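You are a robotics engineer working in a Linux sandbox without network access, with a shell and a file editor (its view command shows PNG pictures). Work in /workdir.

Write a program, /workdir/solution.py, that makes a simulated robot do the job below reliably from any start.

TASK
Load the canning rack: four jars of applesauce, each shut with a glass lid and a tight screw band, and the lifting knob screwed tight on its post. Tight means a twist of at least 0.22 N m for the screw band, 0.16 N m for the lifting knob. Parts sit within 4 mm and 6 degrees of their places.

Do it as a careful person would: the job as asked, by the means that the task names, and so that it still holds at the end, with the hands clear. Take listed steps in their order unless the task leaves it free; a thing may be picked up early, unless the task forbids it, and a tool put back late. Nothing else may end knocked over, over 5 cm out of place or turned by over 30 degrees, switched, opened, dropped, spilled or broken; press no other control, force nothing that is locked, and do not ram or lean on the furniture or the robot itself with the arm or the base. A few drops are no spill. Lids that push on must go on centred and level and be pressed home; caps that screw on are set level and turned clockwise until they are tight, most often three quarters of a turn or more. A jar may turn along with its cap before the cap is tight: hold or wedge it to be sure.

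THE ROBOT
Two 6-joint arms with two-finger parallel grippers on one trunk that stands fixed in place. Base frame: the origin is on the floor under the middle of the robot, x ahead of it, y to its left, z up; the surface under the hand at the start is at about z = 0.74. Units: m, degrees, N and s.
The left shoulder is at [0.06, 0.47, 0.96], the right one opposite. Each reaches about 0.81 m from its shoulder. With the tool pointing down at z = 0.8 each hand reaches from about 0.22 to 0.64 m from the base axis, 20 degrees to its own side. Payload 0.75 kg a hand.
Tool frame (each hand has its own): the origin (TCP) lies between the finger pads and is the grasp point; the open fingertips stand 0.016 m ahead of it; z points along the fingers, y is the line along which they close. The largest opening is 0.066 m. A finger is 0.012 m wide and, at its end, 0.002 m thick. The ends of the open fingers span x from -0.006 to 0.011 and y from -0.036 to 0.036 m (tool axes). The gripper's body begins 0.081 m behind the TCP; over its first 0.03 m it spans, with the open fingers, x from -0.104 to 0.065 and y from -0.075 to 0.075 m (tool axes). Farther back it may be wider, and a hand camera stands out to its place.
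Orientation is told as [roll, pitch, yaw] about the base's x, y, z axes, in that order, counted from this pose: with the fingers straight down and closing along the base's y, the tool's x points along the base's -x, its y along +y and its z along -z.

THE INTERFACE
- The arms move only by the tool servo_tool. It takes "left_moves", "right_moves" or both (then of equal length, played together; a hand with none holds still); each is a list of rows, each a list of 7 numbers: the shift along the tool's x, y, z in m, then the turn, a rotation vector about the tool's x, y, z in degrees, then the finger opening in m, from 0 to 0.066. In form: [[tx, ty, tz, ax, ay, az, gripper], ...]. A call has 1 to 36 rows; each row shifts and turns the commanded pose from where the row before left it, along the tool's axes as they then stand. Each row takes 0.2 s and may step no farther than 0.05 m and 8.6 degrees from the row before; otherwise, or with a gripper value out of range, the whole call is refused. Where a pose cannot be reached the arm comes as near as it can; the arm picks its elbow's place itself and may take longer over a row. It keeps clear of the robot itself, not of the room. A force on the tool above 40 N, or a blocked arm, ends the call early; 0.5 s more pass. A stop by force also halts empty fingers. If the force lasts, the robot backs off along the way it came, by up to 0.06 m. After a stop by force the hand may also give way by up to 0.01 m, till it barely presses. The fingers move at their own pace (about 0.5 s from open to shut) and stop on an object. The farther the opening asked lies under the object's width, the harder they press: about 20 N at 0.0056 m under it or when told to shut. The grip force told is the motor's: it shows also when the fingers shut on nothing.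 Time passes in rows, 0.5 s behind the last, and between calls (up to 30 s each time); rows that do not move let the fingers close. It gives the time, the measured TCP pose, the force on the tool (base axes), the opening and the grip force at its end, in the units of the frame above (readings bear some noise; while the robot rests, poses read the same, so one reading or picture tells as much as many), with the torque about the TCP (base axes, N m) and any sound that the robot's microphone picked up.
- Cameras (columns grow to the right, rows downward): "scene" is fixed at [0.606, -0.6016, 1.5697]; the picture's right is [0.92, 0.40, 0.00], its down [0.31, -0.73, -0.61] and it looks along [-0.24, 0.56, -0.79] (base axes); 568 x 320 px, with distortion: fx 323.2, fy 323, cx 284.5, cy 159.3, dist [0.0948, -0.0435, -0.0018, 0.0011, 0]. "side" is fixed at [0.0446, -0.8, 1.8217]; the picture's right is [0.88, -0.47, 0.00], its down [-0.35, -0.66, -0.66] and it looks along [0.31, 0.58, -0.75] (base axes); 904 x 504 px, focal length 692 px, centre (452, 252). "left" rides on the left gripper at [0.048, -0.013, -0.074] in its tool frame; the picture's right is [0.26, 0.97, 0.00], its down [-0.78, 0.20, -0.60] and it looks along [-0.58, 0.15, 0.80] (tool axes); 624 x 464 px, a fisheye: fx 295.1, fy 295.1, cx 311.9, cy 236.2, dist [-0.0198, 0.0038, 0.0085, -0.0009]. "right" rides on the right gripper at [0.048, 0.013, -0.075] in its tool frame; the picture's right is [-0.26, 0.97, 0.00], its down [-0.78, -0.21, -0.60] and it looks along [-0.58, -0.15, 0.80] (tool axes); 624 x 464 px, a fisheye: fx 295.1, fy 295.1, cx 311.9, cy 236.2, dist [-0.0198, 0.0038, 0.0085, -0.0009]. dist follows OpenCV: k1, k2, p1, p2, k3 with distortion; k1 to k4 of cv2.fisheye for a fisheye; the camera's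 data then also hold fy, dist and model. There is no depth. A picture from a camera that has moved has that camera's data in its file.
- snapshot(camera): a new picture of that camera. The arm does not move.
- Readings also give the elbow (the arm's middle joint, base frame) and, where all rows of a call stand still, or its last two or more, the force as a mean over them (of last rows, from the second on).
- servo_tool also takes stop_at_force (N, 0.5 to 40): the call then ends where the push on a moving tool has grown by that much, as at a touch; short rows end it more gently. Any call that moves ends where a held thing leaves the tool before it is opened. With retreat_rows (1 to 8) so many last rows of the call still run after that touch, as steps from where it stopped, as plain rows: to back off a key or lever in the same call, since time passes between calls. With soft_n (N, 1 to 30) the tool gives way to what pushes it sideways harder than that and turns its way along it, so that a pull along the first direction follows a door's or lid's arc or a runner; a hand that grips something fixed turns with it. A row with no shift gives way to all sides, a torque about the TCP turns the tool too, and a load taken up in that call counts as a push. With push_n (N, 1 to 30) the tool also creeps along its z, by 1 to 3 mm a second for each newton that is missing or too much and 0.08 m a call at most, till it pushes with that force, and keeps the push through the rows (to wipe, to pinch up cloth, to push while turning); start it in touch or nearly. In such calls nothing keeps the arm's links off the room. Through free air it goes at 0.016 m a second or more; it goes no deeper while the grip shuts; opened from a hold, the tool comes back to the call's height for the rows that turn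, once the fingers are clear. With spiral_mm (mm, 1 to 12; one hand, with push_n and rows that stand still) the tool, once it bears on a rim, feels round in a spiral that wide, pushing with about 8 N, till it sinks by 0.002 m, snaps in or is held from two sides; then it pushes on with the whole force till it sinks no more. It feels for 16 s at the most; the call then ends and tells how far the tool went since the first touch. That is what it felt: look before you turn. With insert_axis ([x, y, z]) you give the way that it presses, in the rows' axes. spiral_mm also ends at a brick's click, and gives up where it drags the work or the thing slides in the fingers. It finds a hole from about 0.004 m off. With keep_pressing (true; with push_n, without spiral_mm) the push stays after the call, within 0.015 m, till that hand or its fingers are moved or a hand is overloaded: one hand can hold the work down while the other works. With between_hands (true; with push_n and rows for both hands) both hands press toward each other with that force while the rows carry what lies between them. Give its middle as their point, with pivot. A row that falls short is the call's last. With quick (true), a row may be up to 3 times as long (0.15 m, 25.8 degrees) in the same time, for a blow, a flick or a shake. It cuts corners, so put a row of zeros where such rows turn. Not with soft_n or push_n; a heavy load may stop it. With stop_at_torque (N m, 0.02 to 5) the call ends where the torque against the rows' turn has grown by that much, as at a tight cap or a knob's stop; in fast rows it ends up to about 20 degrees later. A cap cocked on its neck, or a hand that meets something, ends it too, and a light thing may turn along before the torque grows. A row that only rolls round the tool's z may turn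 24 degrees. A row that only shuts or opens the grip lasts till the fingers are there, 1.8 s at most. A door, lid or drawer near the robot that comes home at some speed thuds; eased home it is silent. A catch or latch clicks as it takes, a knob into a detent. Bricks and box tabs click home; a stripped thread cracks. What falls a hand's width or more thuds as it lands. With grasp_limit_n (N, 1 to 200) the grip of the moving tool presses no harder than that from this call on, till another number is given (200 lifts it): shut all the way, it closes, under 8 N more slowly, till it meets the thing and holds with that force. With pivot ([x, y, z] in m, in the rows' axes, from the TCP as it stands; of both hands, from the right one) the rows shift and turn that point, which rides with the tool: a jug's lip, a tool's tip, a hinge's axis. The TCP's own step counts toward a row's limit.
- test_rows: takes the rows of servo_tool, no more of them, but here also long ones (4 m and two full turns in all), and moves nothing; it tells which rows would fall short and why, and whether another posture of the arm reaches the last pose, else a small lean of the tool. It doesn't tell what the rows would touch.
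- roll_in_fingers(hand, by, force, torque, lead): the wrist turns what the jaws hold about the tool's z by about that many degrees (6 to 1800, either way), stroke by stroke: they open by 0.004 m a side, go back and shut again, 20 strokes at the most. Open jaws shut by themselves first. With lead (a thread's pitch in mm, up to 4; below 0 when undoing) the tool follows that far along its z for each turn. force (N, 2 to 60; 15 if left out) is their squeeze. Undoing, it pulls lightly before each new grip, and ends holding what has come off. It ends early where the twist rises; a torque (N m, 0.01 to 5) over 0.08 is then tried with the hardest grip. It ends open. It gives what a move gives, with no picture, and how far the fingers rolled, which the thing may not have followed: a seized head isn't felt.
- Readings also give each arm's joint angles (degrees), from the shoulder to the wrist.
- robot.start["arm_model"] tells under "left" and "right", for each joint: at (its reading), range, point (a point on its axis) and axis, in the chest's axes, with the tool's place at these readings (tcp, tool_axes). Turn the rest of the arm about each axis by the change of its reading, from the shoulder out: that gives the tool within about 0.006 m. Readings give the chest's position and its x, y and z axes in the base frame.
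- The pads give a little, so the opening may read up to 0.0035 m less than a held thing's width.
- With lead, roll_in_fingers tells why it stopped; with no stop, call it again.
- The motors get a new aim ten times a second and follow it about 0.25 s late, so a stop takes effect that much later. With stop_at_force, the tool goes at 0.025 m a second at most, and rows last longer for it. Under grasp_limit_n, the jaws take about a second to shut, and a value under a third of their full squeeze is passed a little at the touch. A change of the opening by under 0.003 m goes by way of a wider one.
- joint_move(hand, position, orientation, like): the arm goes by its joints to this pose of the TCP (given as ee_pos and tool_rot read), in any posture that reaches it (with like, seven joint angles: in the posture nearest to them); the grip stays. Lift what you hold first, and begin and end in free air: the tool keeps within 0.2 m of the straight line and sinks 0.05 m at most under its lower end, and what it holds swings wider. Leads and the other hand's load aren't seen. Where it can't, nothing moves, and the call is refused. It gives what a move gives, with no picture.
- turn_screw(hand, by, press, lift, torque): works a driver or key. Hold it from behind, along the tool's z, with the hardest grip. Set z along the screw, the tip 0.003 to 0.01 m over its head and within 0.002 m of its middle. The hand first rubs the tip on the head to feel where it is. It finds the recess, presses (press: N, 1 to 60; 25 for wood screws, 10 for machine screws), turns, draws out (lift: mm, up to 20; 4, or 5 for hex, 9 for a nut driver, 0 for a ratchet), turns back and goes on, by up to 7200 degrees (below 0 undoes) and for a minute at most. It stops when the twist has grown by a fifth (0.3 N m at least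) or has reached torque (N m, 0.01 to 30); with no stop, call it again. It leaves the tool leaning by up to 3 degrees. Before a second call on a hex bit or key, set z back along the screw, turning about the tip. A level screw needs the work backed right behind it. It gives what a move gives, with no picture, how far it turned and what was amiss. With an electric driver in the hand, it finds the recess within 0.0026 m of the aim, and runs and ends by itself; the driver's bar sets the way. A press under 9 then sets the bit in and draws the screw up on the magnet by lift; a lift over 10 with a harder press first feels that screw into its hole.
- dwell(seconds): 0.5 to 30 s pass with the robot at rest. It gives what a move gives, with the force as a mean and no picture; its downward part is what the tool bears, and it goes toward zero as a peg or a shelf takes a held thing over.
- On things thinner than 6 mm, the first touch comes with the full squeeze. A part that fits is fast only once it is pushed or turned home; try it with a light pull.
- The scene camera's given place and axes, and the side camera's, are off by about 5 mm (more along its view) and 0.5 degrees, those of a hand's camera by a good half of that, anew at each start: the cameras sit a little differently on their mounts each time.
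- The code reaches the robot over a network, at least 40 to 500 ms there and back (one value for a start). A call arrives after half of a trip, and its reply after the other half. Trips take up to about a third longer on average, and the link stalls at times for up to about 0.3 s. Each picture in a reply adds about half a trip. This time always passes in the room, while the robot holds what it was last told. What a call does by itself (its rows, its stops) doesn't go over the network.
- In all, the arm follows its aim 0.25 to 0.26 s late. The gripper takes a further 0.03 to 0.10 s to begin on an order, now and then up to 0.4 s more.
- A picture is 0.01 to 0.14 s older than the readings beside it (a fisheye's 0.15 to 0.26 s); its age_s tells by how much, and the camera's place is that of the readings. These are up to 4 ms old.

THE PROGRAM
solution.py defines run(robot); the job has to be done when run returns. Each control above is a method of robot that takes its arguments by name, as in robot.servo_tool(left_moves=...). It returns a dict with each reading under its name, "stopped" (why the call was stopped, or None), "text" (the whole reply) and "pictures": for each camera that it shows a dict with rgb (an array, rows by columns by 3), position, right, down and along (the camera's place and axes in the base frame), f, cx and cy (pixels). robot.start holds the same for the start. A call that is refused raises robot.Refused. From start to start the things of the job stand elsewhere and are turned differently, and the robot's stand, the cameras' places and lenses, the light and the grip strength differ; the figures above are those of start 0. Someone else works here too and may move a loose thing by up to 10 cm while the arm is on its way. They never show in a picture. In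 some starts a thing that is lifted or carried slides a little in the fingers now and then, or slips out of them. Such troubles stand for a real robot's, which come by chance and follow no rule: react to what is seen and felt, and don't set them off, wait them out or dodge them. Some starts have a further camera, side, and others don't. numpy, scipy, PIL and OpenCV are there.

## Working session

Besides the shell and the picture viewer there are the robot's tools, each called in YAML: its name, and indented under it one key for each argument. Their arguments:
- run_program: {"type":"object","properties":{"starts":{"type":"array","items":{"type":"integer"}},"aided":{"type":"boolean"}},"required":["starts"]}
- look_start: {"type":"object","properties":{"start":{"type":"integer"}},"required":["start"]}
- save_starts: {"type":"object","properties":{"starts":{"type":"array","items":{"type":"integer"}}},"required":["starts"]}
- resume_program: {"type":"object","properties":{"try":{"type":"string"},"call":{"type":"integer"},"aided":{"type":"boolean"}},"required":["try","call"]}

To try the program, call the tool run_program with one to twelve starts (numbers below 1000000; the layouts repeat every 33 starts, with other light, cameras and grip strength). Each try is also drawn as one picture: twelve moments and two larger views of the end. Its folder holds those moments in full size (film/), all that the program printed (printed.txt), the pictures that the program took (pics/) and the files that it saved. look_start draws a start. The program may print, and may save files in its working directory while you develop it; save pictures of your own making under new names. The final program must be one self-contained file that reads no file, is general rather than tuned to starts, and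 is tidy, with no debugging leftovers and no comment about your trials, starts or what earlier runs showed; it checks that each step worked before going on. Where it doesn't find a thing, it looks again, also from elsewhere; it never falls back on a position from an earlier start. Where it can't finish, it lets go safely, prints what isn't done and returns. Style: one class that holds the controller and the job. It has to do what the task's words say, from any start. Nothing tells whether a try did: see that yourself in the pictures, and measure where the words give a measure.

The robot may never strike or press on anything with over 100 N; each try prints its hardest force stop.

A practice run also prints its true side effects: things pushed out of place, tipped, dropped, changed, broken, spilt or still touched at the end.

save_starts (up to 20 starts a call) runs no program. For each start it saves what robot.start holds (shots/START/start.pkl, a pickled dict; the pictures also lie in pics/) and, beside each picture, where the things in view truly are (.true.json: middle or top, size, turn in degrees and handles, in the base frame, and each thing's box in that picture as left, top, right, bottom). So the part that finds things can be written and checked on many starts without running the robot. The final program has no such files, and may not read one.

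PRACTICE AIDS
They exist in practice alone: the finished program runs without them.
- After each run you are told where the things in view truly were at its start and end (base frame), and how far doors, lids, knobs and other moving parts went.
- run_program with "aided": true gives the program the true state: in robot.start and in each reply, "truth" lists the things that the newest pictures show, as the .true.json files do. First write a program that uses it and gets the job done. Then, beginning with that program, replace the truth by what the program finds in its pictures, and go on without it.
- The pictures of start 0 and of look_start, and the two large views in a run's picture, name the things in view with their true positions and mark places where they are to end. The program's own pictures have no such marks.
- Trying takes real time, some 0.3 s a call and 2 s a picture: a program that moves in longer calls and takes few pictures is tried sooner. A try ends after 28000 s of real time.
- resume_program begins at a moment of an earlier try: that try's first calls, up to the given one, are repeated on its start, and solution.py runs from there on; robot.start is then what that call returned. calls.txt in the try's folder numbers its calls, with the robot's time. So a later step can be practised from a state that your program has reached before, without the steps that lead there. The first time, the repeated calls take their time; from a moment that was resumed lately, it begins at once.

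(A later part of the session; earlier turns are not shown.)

```bash
cd /workdir && sed -n 1,450p src/c_job.py
```

```text
# Poses are given for the left hand and mirrored for the right one. A viewpoint is x, y, z, tilt and turn outward.
PARK = np.array([0.27, 0.42, 1.0])
VIEWPOINTS = [(0.46, 0.30, 1.0, -25, -75), (0.54, 0.26, 0.94, -25, -75), (0.54, 0.30, 1.0, 20, -25),
              (0.58, 0.26, 1.0, 20, 25), (0.50, 0.26, 1.0, -25, 75), (0.46, 0.26, 0.94, -25, 0),
              (0.30, 0.18, 1.0, -25, -25), (0.34, 0.06, 1.0, 0, 25)]
# Where a thing lies in the tool frame when the camera looks at it: ahead of the fingers, or beside what they hold.
AHEAD, BESIDE = np.array([0.022, 0, 0.07]), np.array([0.041, 0, 0.082])
# Leans of the hand with which it looks again where glare hides a thing.
GLANCES = np.array([(0, 0, 0), (0, 18, 0), (20, 0, 0), (-20, 0, 0)])
# The stances in which a hand may hold a thing: turns from the arm's bearing, and tilts.
YAWS, TILTS = np.meshgrid(np.arange(-120, 121, 10), np.arange(0, 51, 5))
UPRIGHT_REACH = 0.56
WRIST_RANGE = 160
# The left hand holds a hanging jar this far above its foot, and waits for it this far back.
SIDE_HOLD, STANDOFF = 0.028, 0.09
MAX_FAILURES = 14
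# The twists (N m) read at the wrist, friction included, that leave a band and the knob safely tight.
BAND_TWIST, KNOB_TWIST = 0.37, 0.30


def grip_pose(kind, at, axes, yaw, tilt):
    """The tool pose that holds a part in this stance."""
    part = PARTS[kind]
    tool = axes @ pointing(yaw, tilt)
    sin, cos = np.sin(np.radians(tilt)), np.cos(np.radians(tilt))
    lead = 0.007 * sin if kind in ("shut", "knob") else 0.004 + 0.003 * sin
    point = np.stack([lead, 0 * lead, 0.016 - (part.depth - (0.011 - lead) * sin) / cos], -1)
    return at + part.hold * axes[:, 2] - (tool @ point[..., None])[..., 0], tool


def jaws_for(kind):
    return min(OPEN, PARTS[kind].width + 0.018)


def top_of(thing):
    return thing.at + Z * PARTS[thing.kind].height


def seat(base, offset, sink, cost=0.0):
    """A place for a part's foot, which goes with its base; the part sinks so far into it."""
    return Record(base=base, offset=offset, sink=sink, cost=cost)


def on_table(at, cost=0.0):
    return seat(Record(kind="table", at=at, axes=np.eye(3)), np.zeros(3), 0.003, cost)


def place_of(goal):
    return goal.base.at + goal.base.axes @ goal.offset


def distance_to_line(points, start, end):
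    share = np.clip((points - start) @ (end - start) / ((end - start) @ (end - start) + 1e-12), 0, 1)
    return length((points - start - share[..., None] * (end - start))[..., :2])


class CanningJob:
    """The controller and the job. A step that cannot go on raises RuntimeError."""

    def __init__(self, robot):
        self.robot, self.reading = robot, robot.start
        self.arms = {hand: Record(error=ERROR_MEAN, opening=OPEN, held=None, parked=False) for hand in SIDE}
        for hand, arm in self.arms.items():
            picture = robot.start["pictures"][hand]
            position, axes = forward(hand, self.joints(hand))
            arm.camera = Record(eye=(picture["position"] - position) @ axes, dist=np.array(picture["dist"]),
                                axes=axes.T @ np.transpose([picture[name] for name in ("right", "down", "along")]),
                                focal=np.array([picture["f"], picture["fy"]]),
                                centre=np.array([picture["cx"], picture["cy"]]))
            self.resync(hand)
        self.things, self.obstacles, self.rack = [], [], None
        self.ground = np.zeros(CELLS.shape[:2], bool)
        self.calibrated = self.knob_on = self.knob_tight = False
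        self.chance = np.random.default_rng(0)

    # Moving an arm

    def joints(self, hand):
        axes = Rotation.from_euler("xyz", self.reading[hand + "_tool_rot"], degrees=True).as_matrix() @ DOWN
        bend = 1 if self.reading[hand + "_joint angles"][5] > 0 else -1
        return inverse(hand, np.array(self.reading[hand + "_ee_pos"]), axes, bend)

    def pose(self, hand):
        return true_pose(hand, self.joints(hand), self.arms[hand].error)

    def upright(self, hand):
        """The tool's axes, set to point straight down."""
        axes = self.pose(hand)[1]
        return leaning(-axes[:, 2]).T @ axes

    def posture(self, hand, position, axes, bend=None):
        """The joint readings at which the tool truly has this pose."""
        error = self.arms[hand].error
        q = inverse(hand, position - error[6:9] / 1000, axes, bend or np.sign(self.joints(hand)[4]))
        return q - joint_error(q, error)

    def resync(self, hand, q=None):
        """Take the command to lie in the middle of the friction band round a posture."""
        arm = self.arms[hand]
        arm.bias, arm.play = np.zeros(6), np.zeros(6)
        arm.command = self.command_for(hand, self.joints(hand) if q is None else q, 0)

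    def command_for(self, hand, q, play):
        middle, half = friction_band(q)
        position, axes = forward(hand, q - middle + play * half)
        bias = self.arms[hand].bias
        return position - bias[:3], turn(-bias[3:]) @ axes

    def rows_to(self, hand, position, axes):
        arm = self.arms[hand]
        (start, posed), arm.command = arm.command, (position, axes)
        twist = turn_of(posed.T @ axes)
        count = int(max(length(position - start) / 0.049, length(twist) / 8.5)) + 1
        return [[*(position - start) / count @ posed @ turn(twist * i / count), *twist / count, arm.opening]
                for i in range(count)]

    def send(self, hand, rows, **limits):
        """Play rows; tells whether a rising twist has ended them."""
        for first in range(0, len(rows), 36):
            moves = {hand + "_moves": np.array(rows[first:first + 36], float).tolist()}
            self.reading = self.robot.servo_tool(**moves, **limits)
            stopped = self.reading["stopped"] or "out of reach" in self.reading["text"] and "a pose is out of reach"
            if stopped:
                self.resync(hand)
                if "torque" in stopped and "stop_at_torque" in limits:
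                    return True
                raise RuntimeError(stopped)
        return False

    def follow(self, hand, postures, learn=0.0):
        """Lead the joints through their friction along some postures, and learn a share of the final miss."""
        arm, last, rows = self.arms[hand], self.joints(hand), []
        arm.parked = False
        for q in postures:
            arm.play, last = np.clip(arm.play + (q - last) / 0.06, -1, 1), q
            rows += self.rows_to(hand, *self.command_for(hand, q, arm.play))
        rows += [[0] * 6 + [arm.opening]] * 2 + self.rows_to(hand, *self.command_for(hand, last, 0))
        self.send(hand, rows)
        (position, axes), (goal, posed) = forward(hand, self.joints(hand)), forward(hand, last)
        limit = np.repeat([0.02, 3.5], 3)
        arm.bias = np.clip(arm.bias + learn * np.append(position - goal, turn_of(axes @ posed.T)), -limit, limit)

    def move(self, hand, position, axes, step=0.02):
        """Go in a straight line, and ease into its end."""
        start, posed = self.pose(hand)
        twist = turn_of(posed.T @ axes)
        count = int(max(length(position - start) / step, length(twist) / 6)) + 1
        shares = np.append(np.arange(1, count), [count - 0.4, count - 0.12, count])[:, None] / count
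        self.follow(hand, self.posture(hand, start + shares * (position - start), posed @ turn(shares * twist)))

    def settle(self, hand, position, axes, tolerance, back=0.012 * Z):
        """Come to a pose from the same side, again and again, until the hand rests close enough to it."""
        q = self.posture(hand, position, axes)
        away = self.posture(hand, position + back, axes) - q
        away = np.where(away < -0.05, -1, 1) * np.maximum(abs(away), [0.5, 0.8, 0.8, 1, 1, 1])
        for learn in (0.9, 0.7, 0.6, 0.5, 0.5, 0.5):
            self.follow(hand, q + np.outer([1, 1, 0.7, 0.4, 0.15, 0], away), learn)
            miss = self.pose(hand)[0] - position
            if length(np.cross(miss, unit(back))) < tolerance and length(miss) < 0.003:
                return

    def lower(self, hand, position, axes):
        """Go down to a pose, with a light push if the hand sticks; tells how far above it the hand rests."""
        self.move(hand, position, axes, 0.006)
        short = self.pose(hand)[0][2] - position[2]
        if short > 0.0015:
            self.move(hand, position - Z * min(short, 0.004), axes, 0.006)
        return self.pose(hand)[0][2] - position[2]

    def roll(self, hand, angle, step=24, **limits):
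        """Turn the wrist, clockwise from above; tells whether a rising twist has stopped it."""
        arm, count = self.arms[hand], int(abs(angle) / step) + 1
        arm.command = arm.command[0], arm.command[1] @ about(Z, angle)
        return self.send(hand, [[0, 0, 0, 0, 0, angle / count, arm.opening]] * count, **limits)

    def set_jaws(self, hand, opening, force=200):
        self.arms[hand].opening = opening
        self.send(hand, [[0] * 6 + [opening]] * 2, grasp_limit_n=force)

    def width(self, hand):
        return self.reading[hand + "_grip_width"]

    def holds(self, hand, kind):
        return self.arms[hand].opening == 0 and abs(self.width(hand) - PARTS[kind].width) < 0.0035

    def grip(self, hand, kind):
        self.set_jaws(hand, 0, 20 if kind == "lid" else 200)
        if not self.holds(hand, kind):
            raise RuntimeError(f"the {hand} hand has missed the {kind}")

    def swing(self, hand, position, axes, bend):
        """Go by the joints, in free air; only so can the wrist bend the other way."""
        q = self.posture(hand, position, axes, bend)
        self.resync(hand, q)
        position, axes = self.arms[hand].command
        self.reading = self.robot.joint_move(
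            hand=hand, position=position.tolist(), like=[-SIDE[hand] * q[0], q[1], 0, q[2], 0, q[4], 0],
            orientation=Rotation.from_matrix(axes @ DOWN).as_euler("xyz", degrees=True).tolist())
        if self.reading["stopped"]:
            self.resync(hand)
            raise RuntimeError(self.reading["stopped"])

    # Keeping clear

    def gap(self, points, without=()):
        """How far each set of points stays from the platform and from the things on the table."""
        solids = [(*thing.at[:2], PARTS[thing.kind].radius, envelope(thing)[:, 2].max())
                  for thing in self.things if not any(thing is other for other in without)]
        if self.rack and not any(self.rack is other for other in without):
            solids += [(*self.rack.at[:2], RACK_RADIUS, TABLE + WELL_RIM), (*self.rack.at[:2], 0.012, TABLE + POST_TOP)]
        corners = points.reshape(-1, 3).min(0), points.reshape(-1, 3).max(0)
        gaps = np.minimum(np.maximum(points[..., 0] - PLATFORM[0], points[..., 2] - PLATFORM[1]).min(-1), 0.05)
        for x, y, radius, top in solids + self.obstacles:
            if length(np.clip([x, y, top], *corners)[:2] - (x, y)) < radius + 0.05 and corners[0][2] < top + 0.05:
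                beside = np.hypot(points[..., 0] - x, points[..., 1] - y) - radius
                gaps = np.minimum(gaps, np.maximum(beside, points[..., 2] - top).min(-1))
        return gaps

    def is_clear(self, hand, position, axes):
        """Whether the hand and its load are well clear of everything in all these poses."""
        arm = self.arms[hand]
        points = hand_points(arm.opening or self.width(hand))
        points = placed(np.vstack([points, envelope(arm.held)]) if arm.held else points, position, axes)
        return points[..., 2].min() > TABLE + 0.022 and self.gap(points).min() > (0.013 if arm.held else 0.018)

    def route(self, hand, position, axes):
        """Postures that go up, across and down, as low as is clear; a jar rather goes round things than over."""
        arm, ends = self.arms[hand], (self.pose(hand), (position, axes))

        def raised(end, height):
            point = np.append(end[0][:2], max(height, end[0][2]))
            return self.posture(hand, point, within_reach(hand, point, end[1]))

        low = min(end[0][2] for end in ends)
        aside = unit(np.cross(Z, position - ends[0][0]))
        bulges = (0, 0.04, -0.04, 0.08, -0.08) if arm.held and arm.held.kind in JARS else (0,)
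        for level, bulge in product(np.arange(low, max(low + 0.01, 1.05), 0.012), bulges):
            first, last = (raised(end, level) for end in ends)
            middle, posed = true_pose(hand, (first + last) / 2, arm.error)
            via = middle + bulge * aside
            if bulge and on_map(ring_mean(np.float32(self.ground), 0, 0.05), via[None]) < 0.6:
                continue
            sweep = length(position - ends[0][0]) / (0.028 if arm.held else 0.04), abs(last - first).max() / 7
            share = np.linspace(0, 1, int(max(sweep) + 30 * abs(bulge)) + 3)[:, None]
            curve = self.posture(hand, via, within_reach(hand, via, posed)) - (first + last) / 2
            across = first + share * (last - first) + 4 * share * (1 - share) * curve
            if self.is_clear(hand, *true_pose(hand, across, arm.error)):
                break
        up, down = ([raised(end, height) for height in np.arange(end[0][2], level, 0.02)] for end in ends)
        return [*up[1:], *across, *down[::-1]]

    def travel(self, hand, position, axes):
        self.follow(hand, self.route(hand, position, axes))

    def park(self, hand):
        if not self.arms[hand].parked:
            position = PARK * [1, SIDE[hand], 1]
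            axes = pointing(bearing(hand, position))
            if self.joints(hand)[4] > 0:
                self.travel(hand, position, axes)
            self.swing(hand, position, axes, 1)
            self.arms[hand].parked = True

    def use(self, hand):
        """Make room for one hand by parking the other."""
        self.park("left" if hand == "right" else "right")

    # Seeing

    def snapshot(self, hand):
        rgb = self.robot.snapshot(camera=hand)["pictures"][hand]["rgb"]
        return Record(hand=hand, rgb=rgb, q=self.joints(hand), opening=self.width(hand))

    def close_view(self, shot):
        """A picture as a view in the tool frame."""
        arm = self.arms[shot.hand]
        view = Record(**vars(shot), **vars(arm.camera), shades=shades(shot.rgb, arm.table))
        rows, columns = np.indices(shot.rgb.shape[:2])
        view.clear = np.float32(np.hypot(columns - view.centre[0], rows - view.centre[1]) < 1.03 * view.focal[0])
        view.clear[:3] = view.clear[-3:] = view.clear[:, :3] = view.clear[:, -3:] = 0
        return view

    def view_of(self, shot):
        """A picture as a view in the base frame, less the fingers and what they hold, which is measured anew."""
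        arm, view = self.arms[shot.hand], self.close_view(shot)
        hide_fingers(view, shot.opening)
        if arm.held:
            fit = trace_part(view, arm.held.kind, arm.held.at, arm.held.axes, (0.003, 0.0007, 0.003), 4, (16, 10))
            if fit.score > 0.5:
                arm.held.at, arm.held.axes = fit.at, fit.axes
            hide(view, envelope(arm.held, 0.002))
        position, axes = true_pose(shot.hand, shot.q, arm.error)
        axes = axes @ turn([*arm.error[9:], 0])
        view.tool, view.eye, view.axes = (position, axes), position + axes @ view.eye, axes @ view.axes
        return view

    def note(self, view):
        """Bring the table's map and the list of things up to date."""
        bare = cv2.erode(view.shades["bare"], np.ones((3, 3))) * view.clear
        self.ground |= from_above(view, 0, bare)[0] > 0.9
        for thing in self.things:
            part = PARTS[thing.kind]
            shown = shade_round(view, "bare", placed(ring(0.83 * part.radius, part.mark), thing.at, thing.axes))
            if shown.sum() > 60 and length(thing.at - view.eye) < 0.4:
                self.forget(thing)
        for found in detect(view):
            same = [thing for thing in self.things if length((thing.at - found.at)[:2]) < 0.025
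                    and (thing.kind == found.kind or {thing.kind, found.kind} <= set(JARS))]
            if not same:
                if self.is_new(found, view):
                    self.things.append(found)
                continue
            thing = same[0]
            found.sightings += thing.sightings
            if thing.kind == "shut" and found.kind == "banded":
                found.kind = "shut"
            if found.range < max(0.22, thing.range) or length((thing.at - found.at)[:2]) > 0.01:
                vars(thing).update(vars(found))
            thing.sightings, thing.view = found.sightings, view

    def forget(self, thing):
        self.things = [other for other in self.things if other is not thing]

    def knows(self, thing):
        return any(thing is other for other in self.things)

    def known(self, *kinds):
        """The things of these kinds that have been seen more than once, or from close by."""
        return [thing for thing in self.things if thing.kind in kinds and (thing.sightings > 1 or thing.range < 0.22)]

    def is_new(self, found, view):
        """Whether a sighting that fits no known thing is believed.

        Nothing is seen through a jar, and only its sauce, seen from the side, tells a capped jar from a loose cap.
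        """
        sight = top_of(found) - view.eye
        passes = [view.eye + sight * (TABLE + z - view.eye[2]) / sight[2] for z in (0.05, 0.075)]
        return (all(distance_to_line(jar.at, *passes) > 0.025 for jar in self.known(*JARS))
                and (found.kind in LOOSE or lean_of(-sight) > 28))

    def look(self, hand):
        view = self.view_of(self.snapshot(hand))
        self.note(view)
        return view

    def look_at(self, hand, point, axes, offset):
        """Look with the point at this place in the tool frame, or from as much higher as is clear."""
        for extra in range(0, 60, 3):
            posed = tipped(hand, point, axes, extra)
            position = point - posed @ offset
            while not self.is_clear(hand, position, posed):
                position = position + Z * 0.006
            if inverse(hand, position, posed)[2] > 22:
                break
        self.travel(hand, position, posed)
        return self.look(hand)

    def inspect(self, hand, thing, axes, offset):
        """Measure a thing from close by. If it is not seen from other sides either, it is forgotten."""
        kind = thing.kind
        for lean in GLANCES:
            view = self.look_at(hand, top_of(thing), axes @ turn(lean), offset + Z * 0.0015 * length(lean))
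            if not self.knows(thing):
                break
            if thing.view is view and thing.kind != kind:
                raise RuntimeError(f"the {kind} has turned out to be a {thing.kind} one")
            if thing.view is view:
                return
        self.forget(thing)
        raise RuntimeError(f"the {kind} is not where it was")

    def trace_rack(self, view):
        """Measure the rack in a view; tells whether it has stayed near its place."""
        for thing in self.known(*JARS, "knob"):
            hide(view, envelope(thing, 0.002))
        fit = trace([view], RACK_SHAPE, self.rack.at, self.rack.axes, (0.004, 0.004, 0.0007), 0.1, 4,
                    reaches=(14, 9, 5, 3, 3))
        if fit.score > 0.45 and fit.seen > 0.15:
            self.shift_rack(fit.at, fit.axes)
        return fit.score > 0.45 or fit.seen < 0.15

    def shift_rack(self, at, axes):
        """Give the rack a new pose, and with it all that it bears."""
        at, axes = np.append(at[:2], TABLE), about(Z, np.degrees(np.arctan2(axes[1, 0], axes[0, 0])))
        for thing in filter(self.in_rack, self.things):
            thing.at = at + axes @ self.rack.axes.T @ (thing.at - self.rack.at)
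        self.rack.at, self.rack.axes = at, axes

    def inspect_rack(self, hand):
        self.use(hand)
        axes = pointing(bearing(hand, self.rack.at))
        if not self.trace_rack(self.look_at(hand, self.rack.at, axes, np.array([0, 0, 0.16]))):
            self.survey()
            raise RuntimeError("the rack is not where it was")

    def survey(self):
        """Look over the whole table with both hands, each time from slightly different places."""
        shots = []
        for hand in sorted(SIDE, key=lambda hand: SIDE[hand] * self.pose(hand)[0][1]):
            self.use(hand)
            for *position, tilt, outward in VIEWPOINTS:
                position = np.multiply(position, [1, SIDE[hand], 1])
                position[:2] += self.calibrated * self.chance.uniform(-0.03, 0.03, 2)
                self.travel(hand, position, pointing(bearing(hand, position) + SIDE[hand] * outward, tilt))
                shots.append(self.snapshot(hand))
        if not self.calibrated:
            self.learn_arms(shots)
        views = [self.view_of(shot) for shot in shots]
        fit = find_rack(views)
        if fit.score < 0.45:
            raise RuntimeError("the rack is not found")
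        self.rack = self.rack or Record(kind="rack", at=fit.at, axes=fit.axes)
        quarters = round(turn_of(fit.axes.T @ self.rack.axes)[2] / 90)
        self.shift_rack(fit.at, fit.axes @ about(Z, 90 * quarters))
        for view in views:
            self.note(view)
        self.things = [thing for thing in self.things if self.in_rack(thing) or any(thing.view is view for view in views)]
        for view, thing in product(views, self.things):
            hide(view, envelope(thing, 0.004))
        self.obstacles = find_obstacles(views, self.ground, self.footprints(0.02))

    def learn_arms(self, shots):
        """Learn from the first pictures how each camera sees the table, where it sits, and its arm's errors."""
        for hand, arm in self.arms.items():
            own = [shot for shot in shots if shot.hand == hand]
            arm.table = table_colour([shot.rgb for shot in own])
            fits = [trace([self.close_view(shot)], finger_outlines(shot.opening), np.zeros(3), np.eye(3),
                          (0.01, 0.01, 0.006), 0.005, reaches=(16, 10, 6, 4, 3, 3)) for shot in own]
            arm.camera.eye = arm.camera.eye - np.median([fit.at for fit in fits], 0)
        for slack in (0.02, 0.008):
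            sightings = [found for shot in shots for found in detect(self.view_of(shot), slack, LOOSE)]
            if len(sightings) < 10:
                raise RuntimeError("too little is seen on the table")
            for hand, error in calibrate(sightings).items():
                self.arms[hand].error = error
        self.calibrated = True

    # Planning

    def in_rack(self, thing):
        return length((thing.at - self.rack.at)[:2]) < RACK_RADIUS

    def footprints(self, margin):
        discs = [disc(thing.at, PARTS[thing.kind].radius + margin) for thing in self.things]
        return np.any([disc(self.rack.at, RACK_RADIUS + margin), *discs], 0)

    def table_room(self):
        """A map of how far each cell lies from the table's edges and from all that is not to be moved."""
```

```bash
cd /workdir && sed -n 451,870p src/c_job.py
```

```text
        free = cv2.morphologyEx(np.uint8(self.ground | self.footprints(0.006)), cv2.MORPH_CLOSE, np.ones((7, 7)))
        for x, y, radius, _ in self.obstacles:
            free[disc([x, y, 0], radius)] = 0
        return cv2.distanceTransform(free, cv2.DIST_L2, 5) * CELL

    def spots(self, thing, movable=()):
        """Places on the table where a thing could stand, and a cost for how cramped each one is."""
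        cells = CELLS[::5, ::5].reshape(-1, 3)
        room = np.minimum(on_map(self.table_room(), cells), self.gap(cells[:, None], [thing, *movable]))
        room -= PARTS[thing.kind].radius
        return cells[room > 0.008], 200 * np.clip(0.022 - room[room > 0.008], 0, 1)

    def stance_costs(self, hand, kind, at, axes, without):
        """The cost of each stance for holding a part here; infinite where it is out of reach or not clear."""
        position, tool = grip_pose(kind, at, axes, bearing(hand, at) + YAWS, TILTS)
        usable = reachable(inverse(hand, position, tool)) & reachable(inverse(hand, position + Z * 0.03, tool))
        costs = np.full(YAWS.shape, np.inf)
        if usable.any():
            points = hand_points(jaws_for(kind))
            body, points = points[:, 2] < -0.03, placed(points, position[usable], tool[usable])
            floor = TABLE + 0.004 * (1 - on_map(self.ground, points))
            sunk = np.clip(floor - points[..., 2], 0, 1).max(1)
            gap = np.minimum(self.gap(points, without), points[:, body, 2].min(1) - TABLE)
            cost = TILTS[usable] / 12 + (YAWS[usable] / 50) ** 2 + np.clip((0.014 - gap) / 0.005, 0, 9) ** 2 + sunk * 700
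            costs[usable] = np.where(gap > 0.001, cost, np.inf)
        return costs

    def plan(self, thing, goals, upright=False):
        """The cheapest way for one hand to take a thing to one of these goals with an unchanged tilt, if any."""
        best = None
        for hand in SIDE:
            taking = self.stance_costs(hand, thing.kind, thing.at, thing.axes, [thing])
            taking += self.chance.uniform(0, 0.3, taking.shape) + np.where(upright & (TILTS > 0), np.inf, 0)
            for goal in goals if np.isfinite(taking).any() else ():
                without = [thing, goal.base] if goal.base.kind in JARS or thing.kind == "knob" else [thing]
                putting = self.stance_costs(hand, thing.kind, place_of(goal), np.eye(3), without)
                costs = taking.min(1) + putting.min(1) + goal.cost
                row = costs.argmin()
                if costs[row] < (best.cost if best else np.inf):
                    best = Record(thing=thing, goal=goal, hand=hand, cost=costs[row], tilt=TILTS[row, 0],
                                  take=YAWS[row, taking[row].argmin()], put=YAWS[row, putting[row].argmin()])
        return best

    def plan_for_any(self, things, goals, upright=False):
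        """The cheapest plan for any of these things; failing that, the first leg of a way by another place."""
        plans = [plan for plan in (self.plan(thing, goals, upright) for thing in things) if plan]
        if plans:
            return min(plans, key=lambda plan: plan.cost)
        for thing in things:
            cells, costs = self.spots(thing)
            reach = length((cells - shoulder(nearer_hand(place_of(goals[0]))))[:, :2])
            costs = costs + 10 * length(cells - thing.at) + 100 * np.clip(reach - UPRIGHT_REACH, 0, 1)
            for cell in cells[np.argsort(costs)][:360:3] if self.plan(thing, [on_table(thing.at)]) else ():
                plan = self.plan(thing, [on_table(cell)])
                if plan and self.plan_from(thing, cell, goals[:3], upright):
                    return plan
        self.survey()
        raise RuntimeError(f"no hand can take a {things[0].kind} to its place")

    def plan_from(self, thing, at, goals, upright):
        """The plan that a thing would have if it stood elsewhere."""
        pose, (thing.at, thing.axes) = (thing.at, thing.axes), (at, np.eye(3))
        plan = self.plan(thing, goals, upright)
        thing.at, thing.axes = pose
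        return plan

    def can_screw_at(self, at, without):
        """Whether the right hand can turn a band on a jar here, and the left hand can come to hold the jar."""
        position, tool = grip_pose("shut", at, np.eye(3), np.arange(0, 360, 15), np.zeros(24))
        return (length((at - shoulder("right"))[:2]) < UPRIGHT_REACH + 0.008 and length(at - shoulder("left")) < 0.77
                and length((at - self.rack.at)[:2]) > RACK_RADIUS
                and self.gap(placed(hand_points(OPEN), position, tool), without).min() > 0.005)

    def rack_goal(self):
        """The nearest place for the rack at which a hand can reach its post from straight above."""
        reach = length((self.rack.at - shoulder(nearer_hand(self.rack.at)))[:2])
        if reach < UPRIGHT_REACH + 0.008:
            return self.rack.at
        goals = np.vstack([ring(UPRIGHT_REACH - 0.005, TABLE, shoulder(hand), count=360) for hand in SIDE])
        ways = self.rack.at + np.linspace(0.2, 1, 9)[:, None, None] * (goals - self.rack.at)
        lack = np.clip(RACK_RADIUS + 0.005 - on_map(self.table_room(), ways).min(0), 0, 1)
        return goals[np.argmin(length(goals - self.rack.at) + 20 * lack)]

    # Handling

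    def approach(self, hand, thing, kind, yaw, tilt):
        """Bring the open hand just above a thing; returns the pose in which to hold it as this kind of part."""
        self.use(hand)
        self.set_jaws(hand, jaws_for(kind))
        yaw = yaw + bearing(hand, thing.at)
        self.inspect(hand, thing, thing.axes @ pointing(yaw, tilt), AHEAD)
        part = PARTS[kind]
        above = Z * (part.height - part.hold + part.depth + 0.006)
        position, axes = grip_pose(kind, thing.at, thing.axes, yaw, tilt)
        self.travel(hand, position + above + Z * 0.012, axes)
        for _ in range(3):
            self.settle(hand, position + above, axes, 0.001)
            self.look(hand)
            if not self.knows(thing):
                raise RuntimeError(f"the {kind} has been moved")
            aimed, (position, axes) = position, grip_pose(kind, thing.at, thing.axes, yaw, tilt)
            if length((position - aimed)[:2]) < 0.0015:
                break
        return position, axes

    def take_hold(self, hand, kind, position, axes):
        if self.lower(hand, position, axes) > 0.005:
            raise RuntimeError(f"the fingers do not get down beside the {kind}")
        self.grip(hand, kind)

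    def take_along(self, hand, thing):
        """Count a thing as part of the hand."""
        position, axes = self.pose(hand)
        self.forget(thing)
        self.arms[hand].held = Record(kind=thing.kind, at=(thing.at - position) @ axes * [1, 0, 1],
                                      axes=axes.T @ thing.axes)

    def let_go(self, hand):
        """Open the hand and draw it up; returns the thing that it held, as it then stands."""
        arm, (position, axes) = self.arms[hand], self.pose(hand)
        held, arm.held = arm.held, None
        self.set_jaws(hand, jaws_for(held.kind) if held else OPEN)
        self.move(hand, position + Z * 0.035, within_reach(hand, position + Z * 0.035, axes), 0.01)
        if held:
            return Record(kind=held.kind, at=position + axes @ held.at, axes=np.eye(3), range=0.2, sightings=2,
                          view=None)

    def put_down(self, hand, goal, yaw, tilt):
        """Measure the goal and the held part together, and lower the one into the other."""
        held, base = self.arms[hand].held, goal.base
        axes = pointing(yaw + bearing(hand, place_of(goal)), tilt)
        for _ in range(3):
            if base.kind in JARS:
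                self.inspect(hand, base, axes, BESIDE)
            else:
                offset = BESIDE + Z * PARTS[held.kind].hold * 0.5
                view = self.look_at(hand, place_of(goal) + Z * goal.sink, axes, offset)
                if base is self.rack and not self.trace_rack(view):
                    raise RuntimeError("the rack has been moved")
                if base is not self.rack and self.gap(base.at[None]) < PARTS[held.kind].radius:
                    raise RuntimeError("the place is taken")
            posed = leaning(axes @ held.axes[:, 2]).T @ axes if tilt else axes
            position = place_of(goal) - posed @ held.at
            above = position + Z * (goal.sink + 0.006)
            self.travel(hand, above + Z * 0.012, posed)
            self.settle(hand, above, posed, 0.003 if base.kind == "table" else 0.0007)
            if self.lower(hand, position - Z * 0.001, posed) < (0.009 if held.kind == "lid" else 0.004 + goal.sink / 5):
                return
            self.move(hand, above, posed)
        raise RuntimeError(f"the {held.kind} does not go into its place")

    def carry_out(self, plan):
        """Pick a thing up, put it down at its goal and see that it is there."""
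        hand, thing, base = plan.hand, plan.thing, plan.goal.base
        if base is self.rack:
            self.inspect_rack(hand)
        self.take_hold(hand, thing.kind, *self.approach(hand, thing, thing.kind, plan.take, plan.tilt))
        self.take_along(hand, thing)
        self.put_down(hand, plan.goal, plan.put, plan.tilt)
        axes, thing = self.pose(hand)[1], self.let_go(hand)
        if base.kind in JARS:
            thing, base.kind = base, "lidded" if thing.kind == "lid" else "banded"
        else:
            self.things.append(thing)
        if base is self.rack and thing.kind == "knob":
            self.knob_on = True
        else:
            self.inspect(hand, thing, axes, AHEAD)

    def set_aside(self, thing, wanted):
        """Move a thing to a free place outside the wanted ones, away from the rack's way and the right hand's work."""
        cells, costs = self.spots(thing)
        in_way = distance_to_line(cells, self.rack.at, self.rack_goal()) < RACK_RADIUS + 0.045
        in_work = (length((cells - shoulder("right"))[:, :2]) < UPRIGHT_REACH + 0.07) & (cells[:, 1] > -0.2)
        costs = costs + 10 * length(cells - thing.at) + 5 * in_way + 2 * in_work + 100 * wanted(cells)
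        order = np.argsort(costs)[:120:2]
        self.carry_out(self.plan_for_any([thing], [on_table(cells[i], costs[i]) for i in order if costs[i] < 100]))

    # Screwing

    def rewind(self, hand, kind, position):
        """Let go of a cap, turn the wrist back and take hold again."""
        self.set_jaws(hand, jaws_for(kind))
        self.roll(hand, -WRIST_RANGE - self.joints(hand)[5])
        self.move(hand, position, self.upright(hand))
        self.grip(hand, kind)

    def tighten(self, hand, kind, step, twist, strokes):
        """Turn a cap clockwise, stroke by stroke, until it resists with this twist."""
        position = self.pose(hand)[0]
        for _ in range(strokes):
            self.roll(hand, WRIST_RANGE - self.joints(hand)[5], step, stop_at_torque=0.13)
            while self.joints(hand)[5] < WRIST_RANGE - 5:
                self.roll(hand, 4)
                felt = self.reading[hand + "_wrist_torque"][2]
                if felt > twist:
                    self.roll(hand, -6)
                    return
                if felt < 0.1:
                    self.roll(hand, WRIST_RANGE - self.joints(hand)[5], step, stop_at_torque=0.13)
            self.rewind(hand, kind, position)
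        raise RuntimeError("the thread does not get tight")

    def side_pose(self, jar):
        """The lowest clear pose in which the left hand can hold a jar from the side, above where it stands."""
        for height, yaw in product(np.arange(0.08, 0.24, 0.01), (0, -10, 10, -20, 20, -30)):
            position, axes = jar.at + Z * height, pointing(bearing("left", jar.at) + yaw, 90)
            way = position - np.outer(np.linspace(0, STANDOFF, 7), axes[:, 2])
            points = placed(hand_points(OPEN), way, axes)
            if (points[..., 2].min() > TABLE + 0.025 and self.gap(points, [jar]).min() > 0.015
                    and inverse("left", way[-1], axes, -1)[4] > -100):
                break
        return position, axes

    def screw_band(self, jar):
        """Start a band on the table, then lift the jar by it and tighten it against the left hand."""
        self.rewind_above("right", "shut", *self.approach("right", jar, "shut", 0, 0))
        self.roll("right", 2 * WRIST_RANGE, 20)
        self.rewind("right", "shut", self.pose("right")[0] - Z * 0.002)
        self.roll("right", 40, 20)
        position = self.pose("right")[0]
        hold, side = self.side_pose(jar)
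        standby = hold - STANDOFF * side[:, 2]
        aloft = np.append(standby[:2], 1.0) - 0.03 * side[:, 2]
        top = position + Z * (hold[2] - SIDE_HOLD - TABLE)
        try:
            self.swing("left", aloft, side, -1)
            self.travel("left", standby, side)
            self.move("right", top, self.upright("right"), 0.012)
            self.hold_from_side(self.pose("right")[0] - position + jar.at, side)
            self.tighten("right", "shut", 5, BAND_TWIST, 4)
            jar.kind, jar.at[2] = "shut", TABLE
        finally:
            if self.holds("left", "jar") and not self.holds("right", "shut"):
                self.rewind("right", "shut", top - Z * 0.002)
            self.set_jaws("left", OPEN)
            self.move("left", standby, side)
            if self.holds("right", "shut"):
                self.lower("right", position - Z * 0.002, self.upright("right"))
            self.let_go("right")
            self.roll("right", -self.joints("right")[5])
            self.travel("left", aloft, side)
            self.park("left")

    def rewind_above(self, hand, kind, position, axes):
        """Turn the open hand back to the start of its range, go down and take hold of a cap."""
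        self.roll(hand, -WRIST_RANGE - self.joints(hand)[5])
        self.take_hold(hand, kind, position, axes @ about(Z, -WRIST_RANGE - self.posture(hand, position, axes)[5]))

    def hold_from_side(self, at, side):
        """Find the jar that hangs in the right hand, and grip its body with the left one."""
        fit = trace([self.view_of(self.snapshot("left"))], [SHUT_JAR], at, np.eye(3),
                    (0.004, 0.004, 0.002), 2, pivot=0.07, reaches=(20, 12, 8, 5, 3))
        if fit.score < 0.3:
            raise RuntimeError("the jar has not come up with its band")
        hold = fit.at + SIDE_HOLD * fit.axes[:, 2]
        self.settle("left", hold - 0.05 * side[:, 2], side, 0.0012, -0.012 * side[:, 2])
        self.move("left", hold, side, 0.008)
        if length(self.pose("left")[0] - hold) > 0.008:
            raise RuntimeError("the left hand does not get round the jar")
        self.grip("left", "jar")

    def screw_knob(self, hand):
        self.inspect_rack(hand)
        self.set_jaws(hand, jaws_for("knob"))
        position, axes = grip_pose("knob", self.rack.at + Z * 0.108, np.eye(3), bearing(hand, self.rack.at), 0)
        self.travel(hand, position + Z * 0.04, axes)
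        self.settle(hand, position + Z * 0.028, axes, 0.0007)
        self.rewind_above(hand, "knob", position, axes)
        self.tighten(hand, "knob", 16, KNOB_TWIST, 12)
        self.knob_tight = True
        self.let_go(hand)
        self.roll(hand, -self.joints(hand)[5])

    # The job

    def shut_next_jar(self, jars):
        """Take the jar that is furthest along one step further."""
        stage = max(JARS.index(jar.kind) for jar in jars)
        jars = [jar for jar in jars if jar.kind == JARS[stage]]
        ready = [jar for jar in jars if self.can_screw_at(jar.at, [jar])]
        if not ready:
            self.bring_to_work(min(jars, key=lambda jar: length(jar.at - shoulder("right"))))
        elif ready[0].kind == "banded":
            self.screw_band(ready[0])
        else:
            kind, sink = ("lid", 0.0055) if ready[0].kind == "jar" else ("band", 0.013)
            self.carry_out(self.plan_for_any(self.needed(kind), [seat(ready[0], Z * 0.0625, sink)]))

    def bring_to_work(self, jar):
        """Bring a jar to where its band can be screwed on, or clear such a place."""
        others = [thing for thing in self.things if thing is not jar and not self.in_rack(thing)]
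        for movable in [[], *([other] for other in others), others]:
            cells, costs = self.spots(jar, movable)
            reach = length((cells - shoulder("right"))[:, :2])
            costs = costs + 20 * length(cells - shoulder("left")) + 40 * np.clip(reach - 0.53, 0, 1)
            order = [i for i in np.argsort(costs) if reach[i] < UPRIGHT_REACH and costs[i] < 19][:30]
            goals = [on_table(cells[i], costs[i]) for i in order if self.can_screw_at(cells[i], [jar, *movable])]
            if goals and not movable:
                return self.carry_out(self.plan_for_any([jar], goals))
            if goals:
                at = goals[0].base.at
                blocker = min(movable, key=lambda thing: length(thing.at - at))
                return self.set_aside(blocker, lambda cells: length(cells - at) < 0.11)
        raise RuntimeError("there is no room to work")

    def empty_wells(self):
        """The empty wells as goals; those far from the arms are to be filled first."""
        wells = [seat(self.rack, well + Z * PLATE, WELL_RIM - PLATE) for well in WELLS]
        for well in wells:
            well.cost = -150 * length(place_of(well) - shoulder(nearer_hand(place_of(well))))
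        return [well for well in wells if all(length(jar.at - place_of(well)) > 0.02 for jar in self.known(*JARS))]

    def drag_rack(self, goal):
        """Clear the rack's way, then pull it by its post to where the knob can be screwed on."""
        for thing in self.things:
            way = RACK_RADIUS + PARTS[thing.kind].radius + 0.008
            if not self.in_rack(thing) and distance_to_line(thing.at, self.rack.at, goal) < way:
                return self.set_aside(thing, lambda cells: distance_to_line(cells, self.rack.at, goal) < way + 0.012)
        hand = nearer_hand(goal)
        self.inspect_rack(hand)
        self.set_jaws(hand, 0.04)
        post = self.rack.at + Z * 0.106
        axes = within_reach(hand, post + Z * 0.04, pointing(bearing(hand, post)))
        self.travel(hand, post + Z * 0.045, axes)
        self.settle(hand, post + Z * 0.035, axes, 0.002)
        self.lower(hand, post, axes)
        self.set_jaws(hand, 0)
        if not 0.004 < self.width(hand) < 0.02:
            raise RuntimeError("the hand has missed the post")
        start = self.pose(hand)[0]
        self.move(hand, post + goal - self.rack.at, axes, 0.008)
        self.shift_rack(self.rack.at + self.pose(hand)[0] - start, self.rack.axes)
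        self.set_jaws(hand, 0.04)
        self.move(hand, self.pose(hand)[0] + Z * 0.04, axes)
        self.inspect_rack(hand)

    def needed(self, *kinds):
        """The loose things of these kinds; if none is known, the table is looked over again."""
        things = ([thing for thing in self.known(*kinds) if not self.in_rack(thing)]
                  or [thing for thing in self.things if thing.kind in kinds and not self.in_rack(thing)])
        if not things:
            self.survey()
            raise RuntimeError(f"no {kinds[0]} was in sight")
        return things

    def loaded(self):
        return [jar for jar in self.known("shut") if self.rack and self.in_rack(jar)]

    def step(self):
        """Do the next thing that the job needs."""
        if not self.rack:
            return self.survey()
        loose = self.needed(*JARS) if len(self.loaded()) < 4 else []
        shut = [jar for jar in loose if jar.kind == "shut"]
        unshut = [jar for jar in self.known(*JARS) if jar.kind != "shut"]
        plans = [plan for plan in (self.plan(jar, self.empty_wells()) for jar in shut) if plan]
        in_work = [jar for jar in shut if self.can_screw_at(jar.at, [jar])]
        goal = self.rack_goal()
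        if plans:
            self.carry_out(min(plans, key=lambda plan: plan.cost))
        elif unshut and in_work:
            self.set_aside(in_work[0], lambda cells: length((cells - shoulder("right"))[:, :2]) < UPRIGHT_REACH + 0.05)
        elif unshut:
            self.shut_next_jar(unshut)
        elif goal is not self.rack.at:
            self.drag_rack(goal)
        elif shut:
            self.carry_out(self.plan_for_any(shut, self.empty_wells()))
        elif not self.knob_on:
            self.carry_out(self.plan_for_any(self.needed("knob"), [seat(self.rack, Z * 0.111, 0.006)], upright=True))
        else:
            self.screw_knob(nearer_hand(self.rack.at))

    def recover(self):
        """Set down what the hands still hold, and draw them back."""
        for hand, arm in self.arms.items():
            if arm.held and not self.holds(hand, arm.held.kind):
                arm.held = None
            if arm.held:
                position, axes = self.pose(hand)
                cells, costs = self.spots(arm.held)
                tilt = lean_of(-axes[:, 2])
                for cell in cells[np.argsort(costs + 20 * length(cells - position))]:
                    stances = self.stance_costs(hand, arm.held.kind, cell, np.eye(3), [])[round(tilt / 5)]
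                    if stances.min() < 9:
                        self.put_down(hand, on_table(cell), YAWS[0, stances.argmin()], tilt)
                        break
                self.things.append(self.let_go(hand))
            elif not arm.parked and self.joints(hand)[4] > 0:
                self.let_go(hand)

    def missing(self):
        """What is not done, in words."""
        count = 4 - len(self.loaded())
        return [f"{count} jars are not shut and loaded"] * (count > 0) + ["the knob is not tight"] * (not self.knob_tight)

    def run(self):
        failures = []
        for _ in range(70):
            if not self.missing() or len(failures) > MAX_FAILURES:
                break
            try:
                self.step()
            except (RuntimeError, self.robot.Refused) as trouble:
                failures.append(trouble)
                self.recover()
        for hand in SIDE:
            self.park(hand)
        if self.missing():
            print("Not done:", "; ".join(self.missing()), *(f"({trouble})" for trouble in failures[-1:]))


def run(robot):
    CanningJob(robot).run()
```

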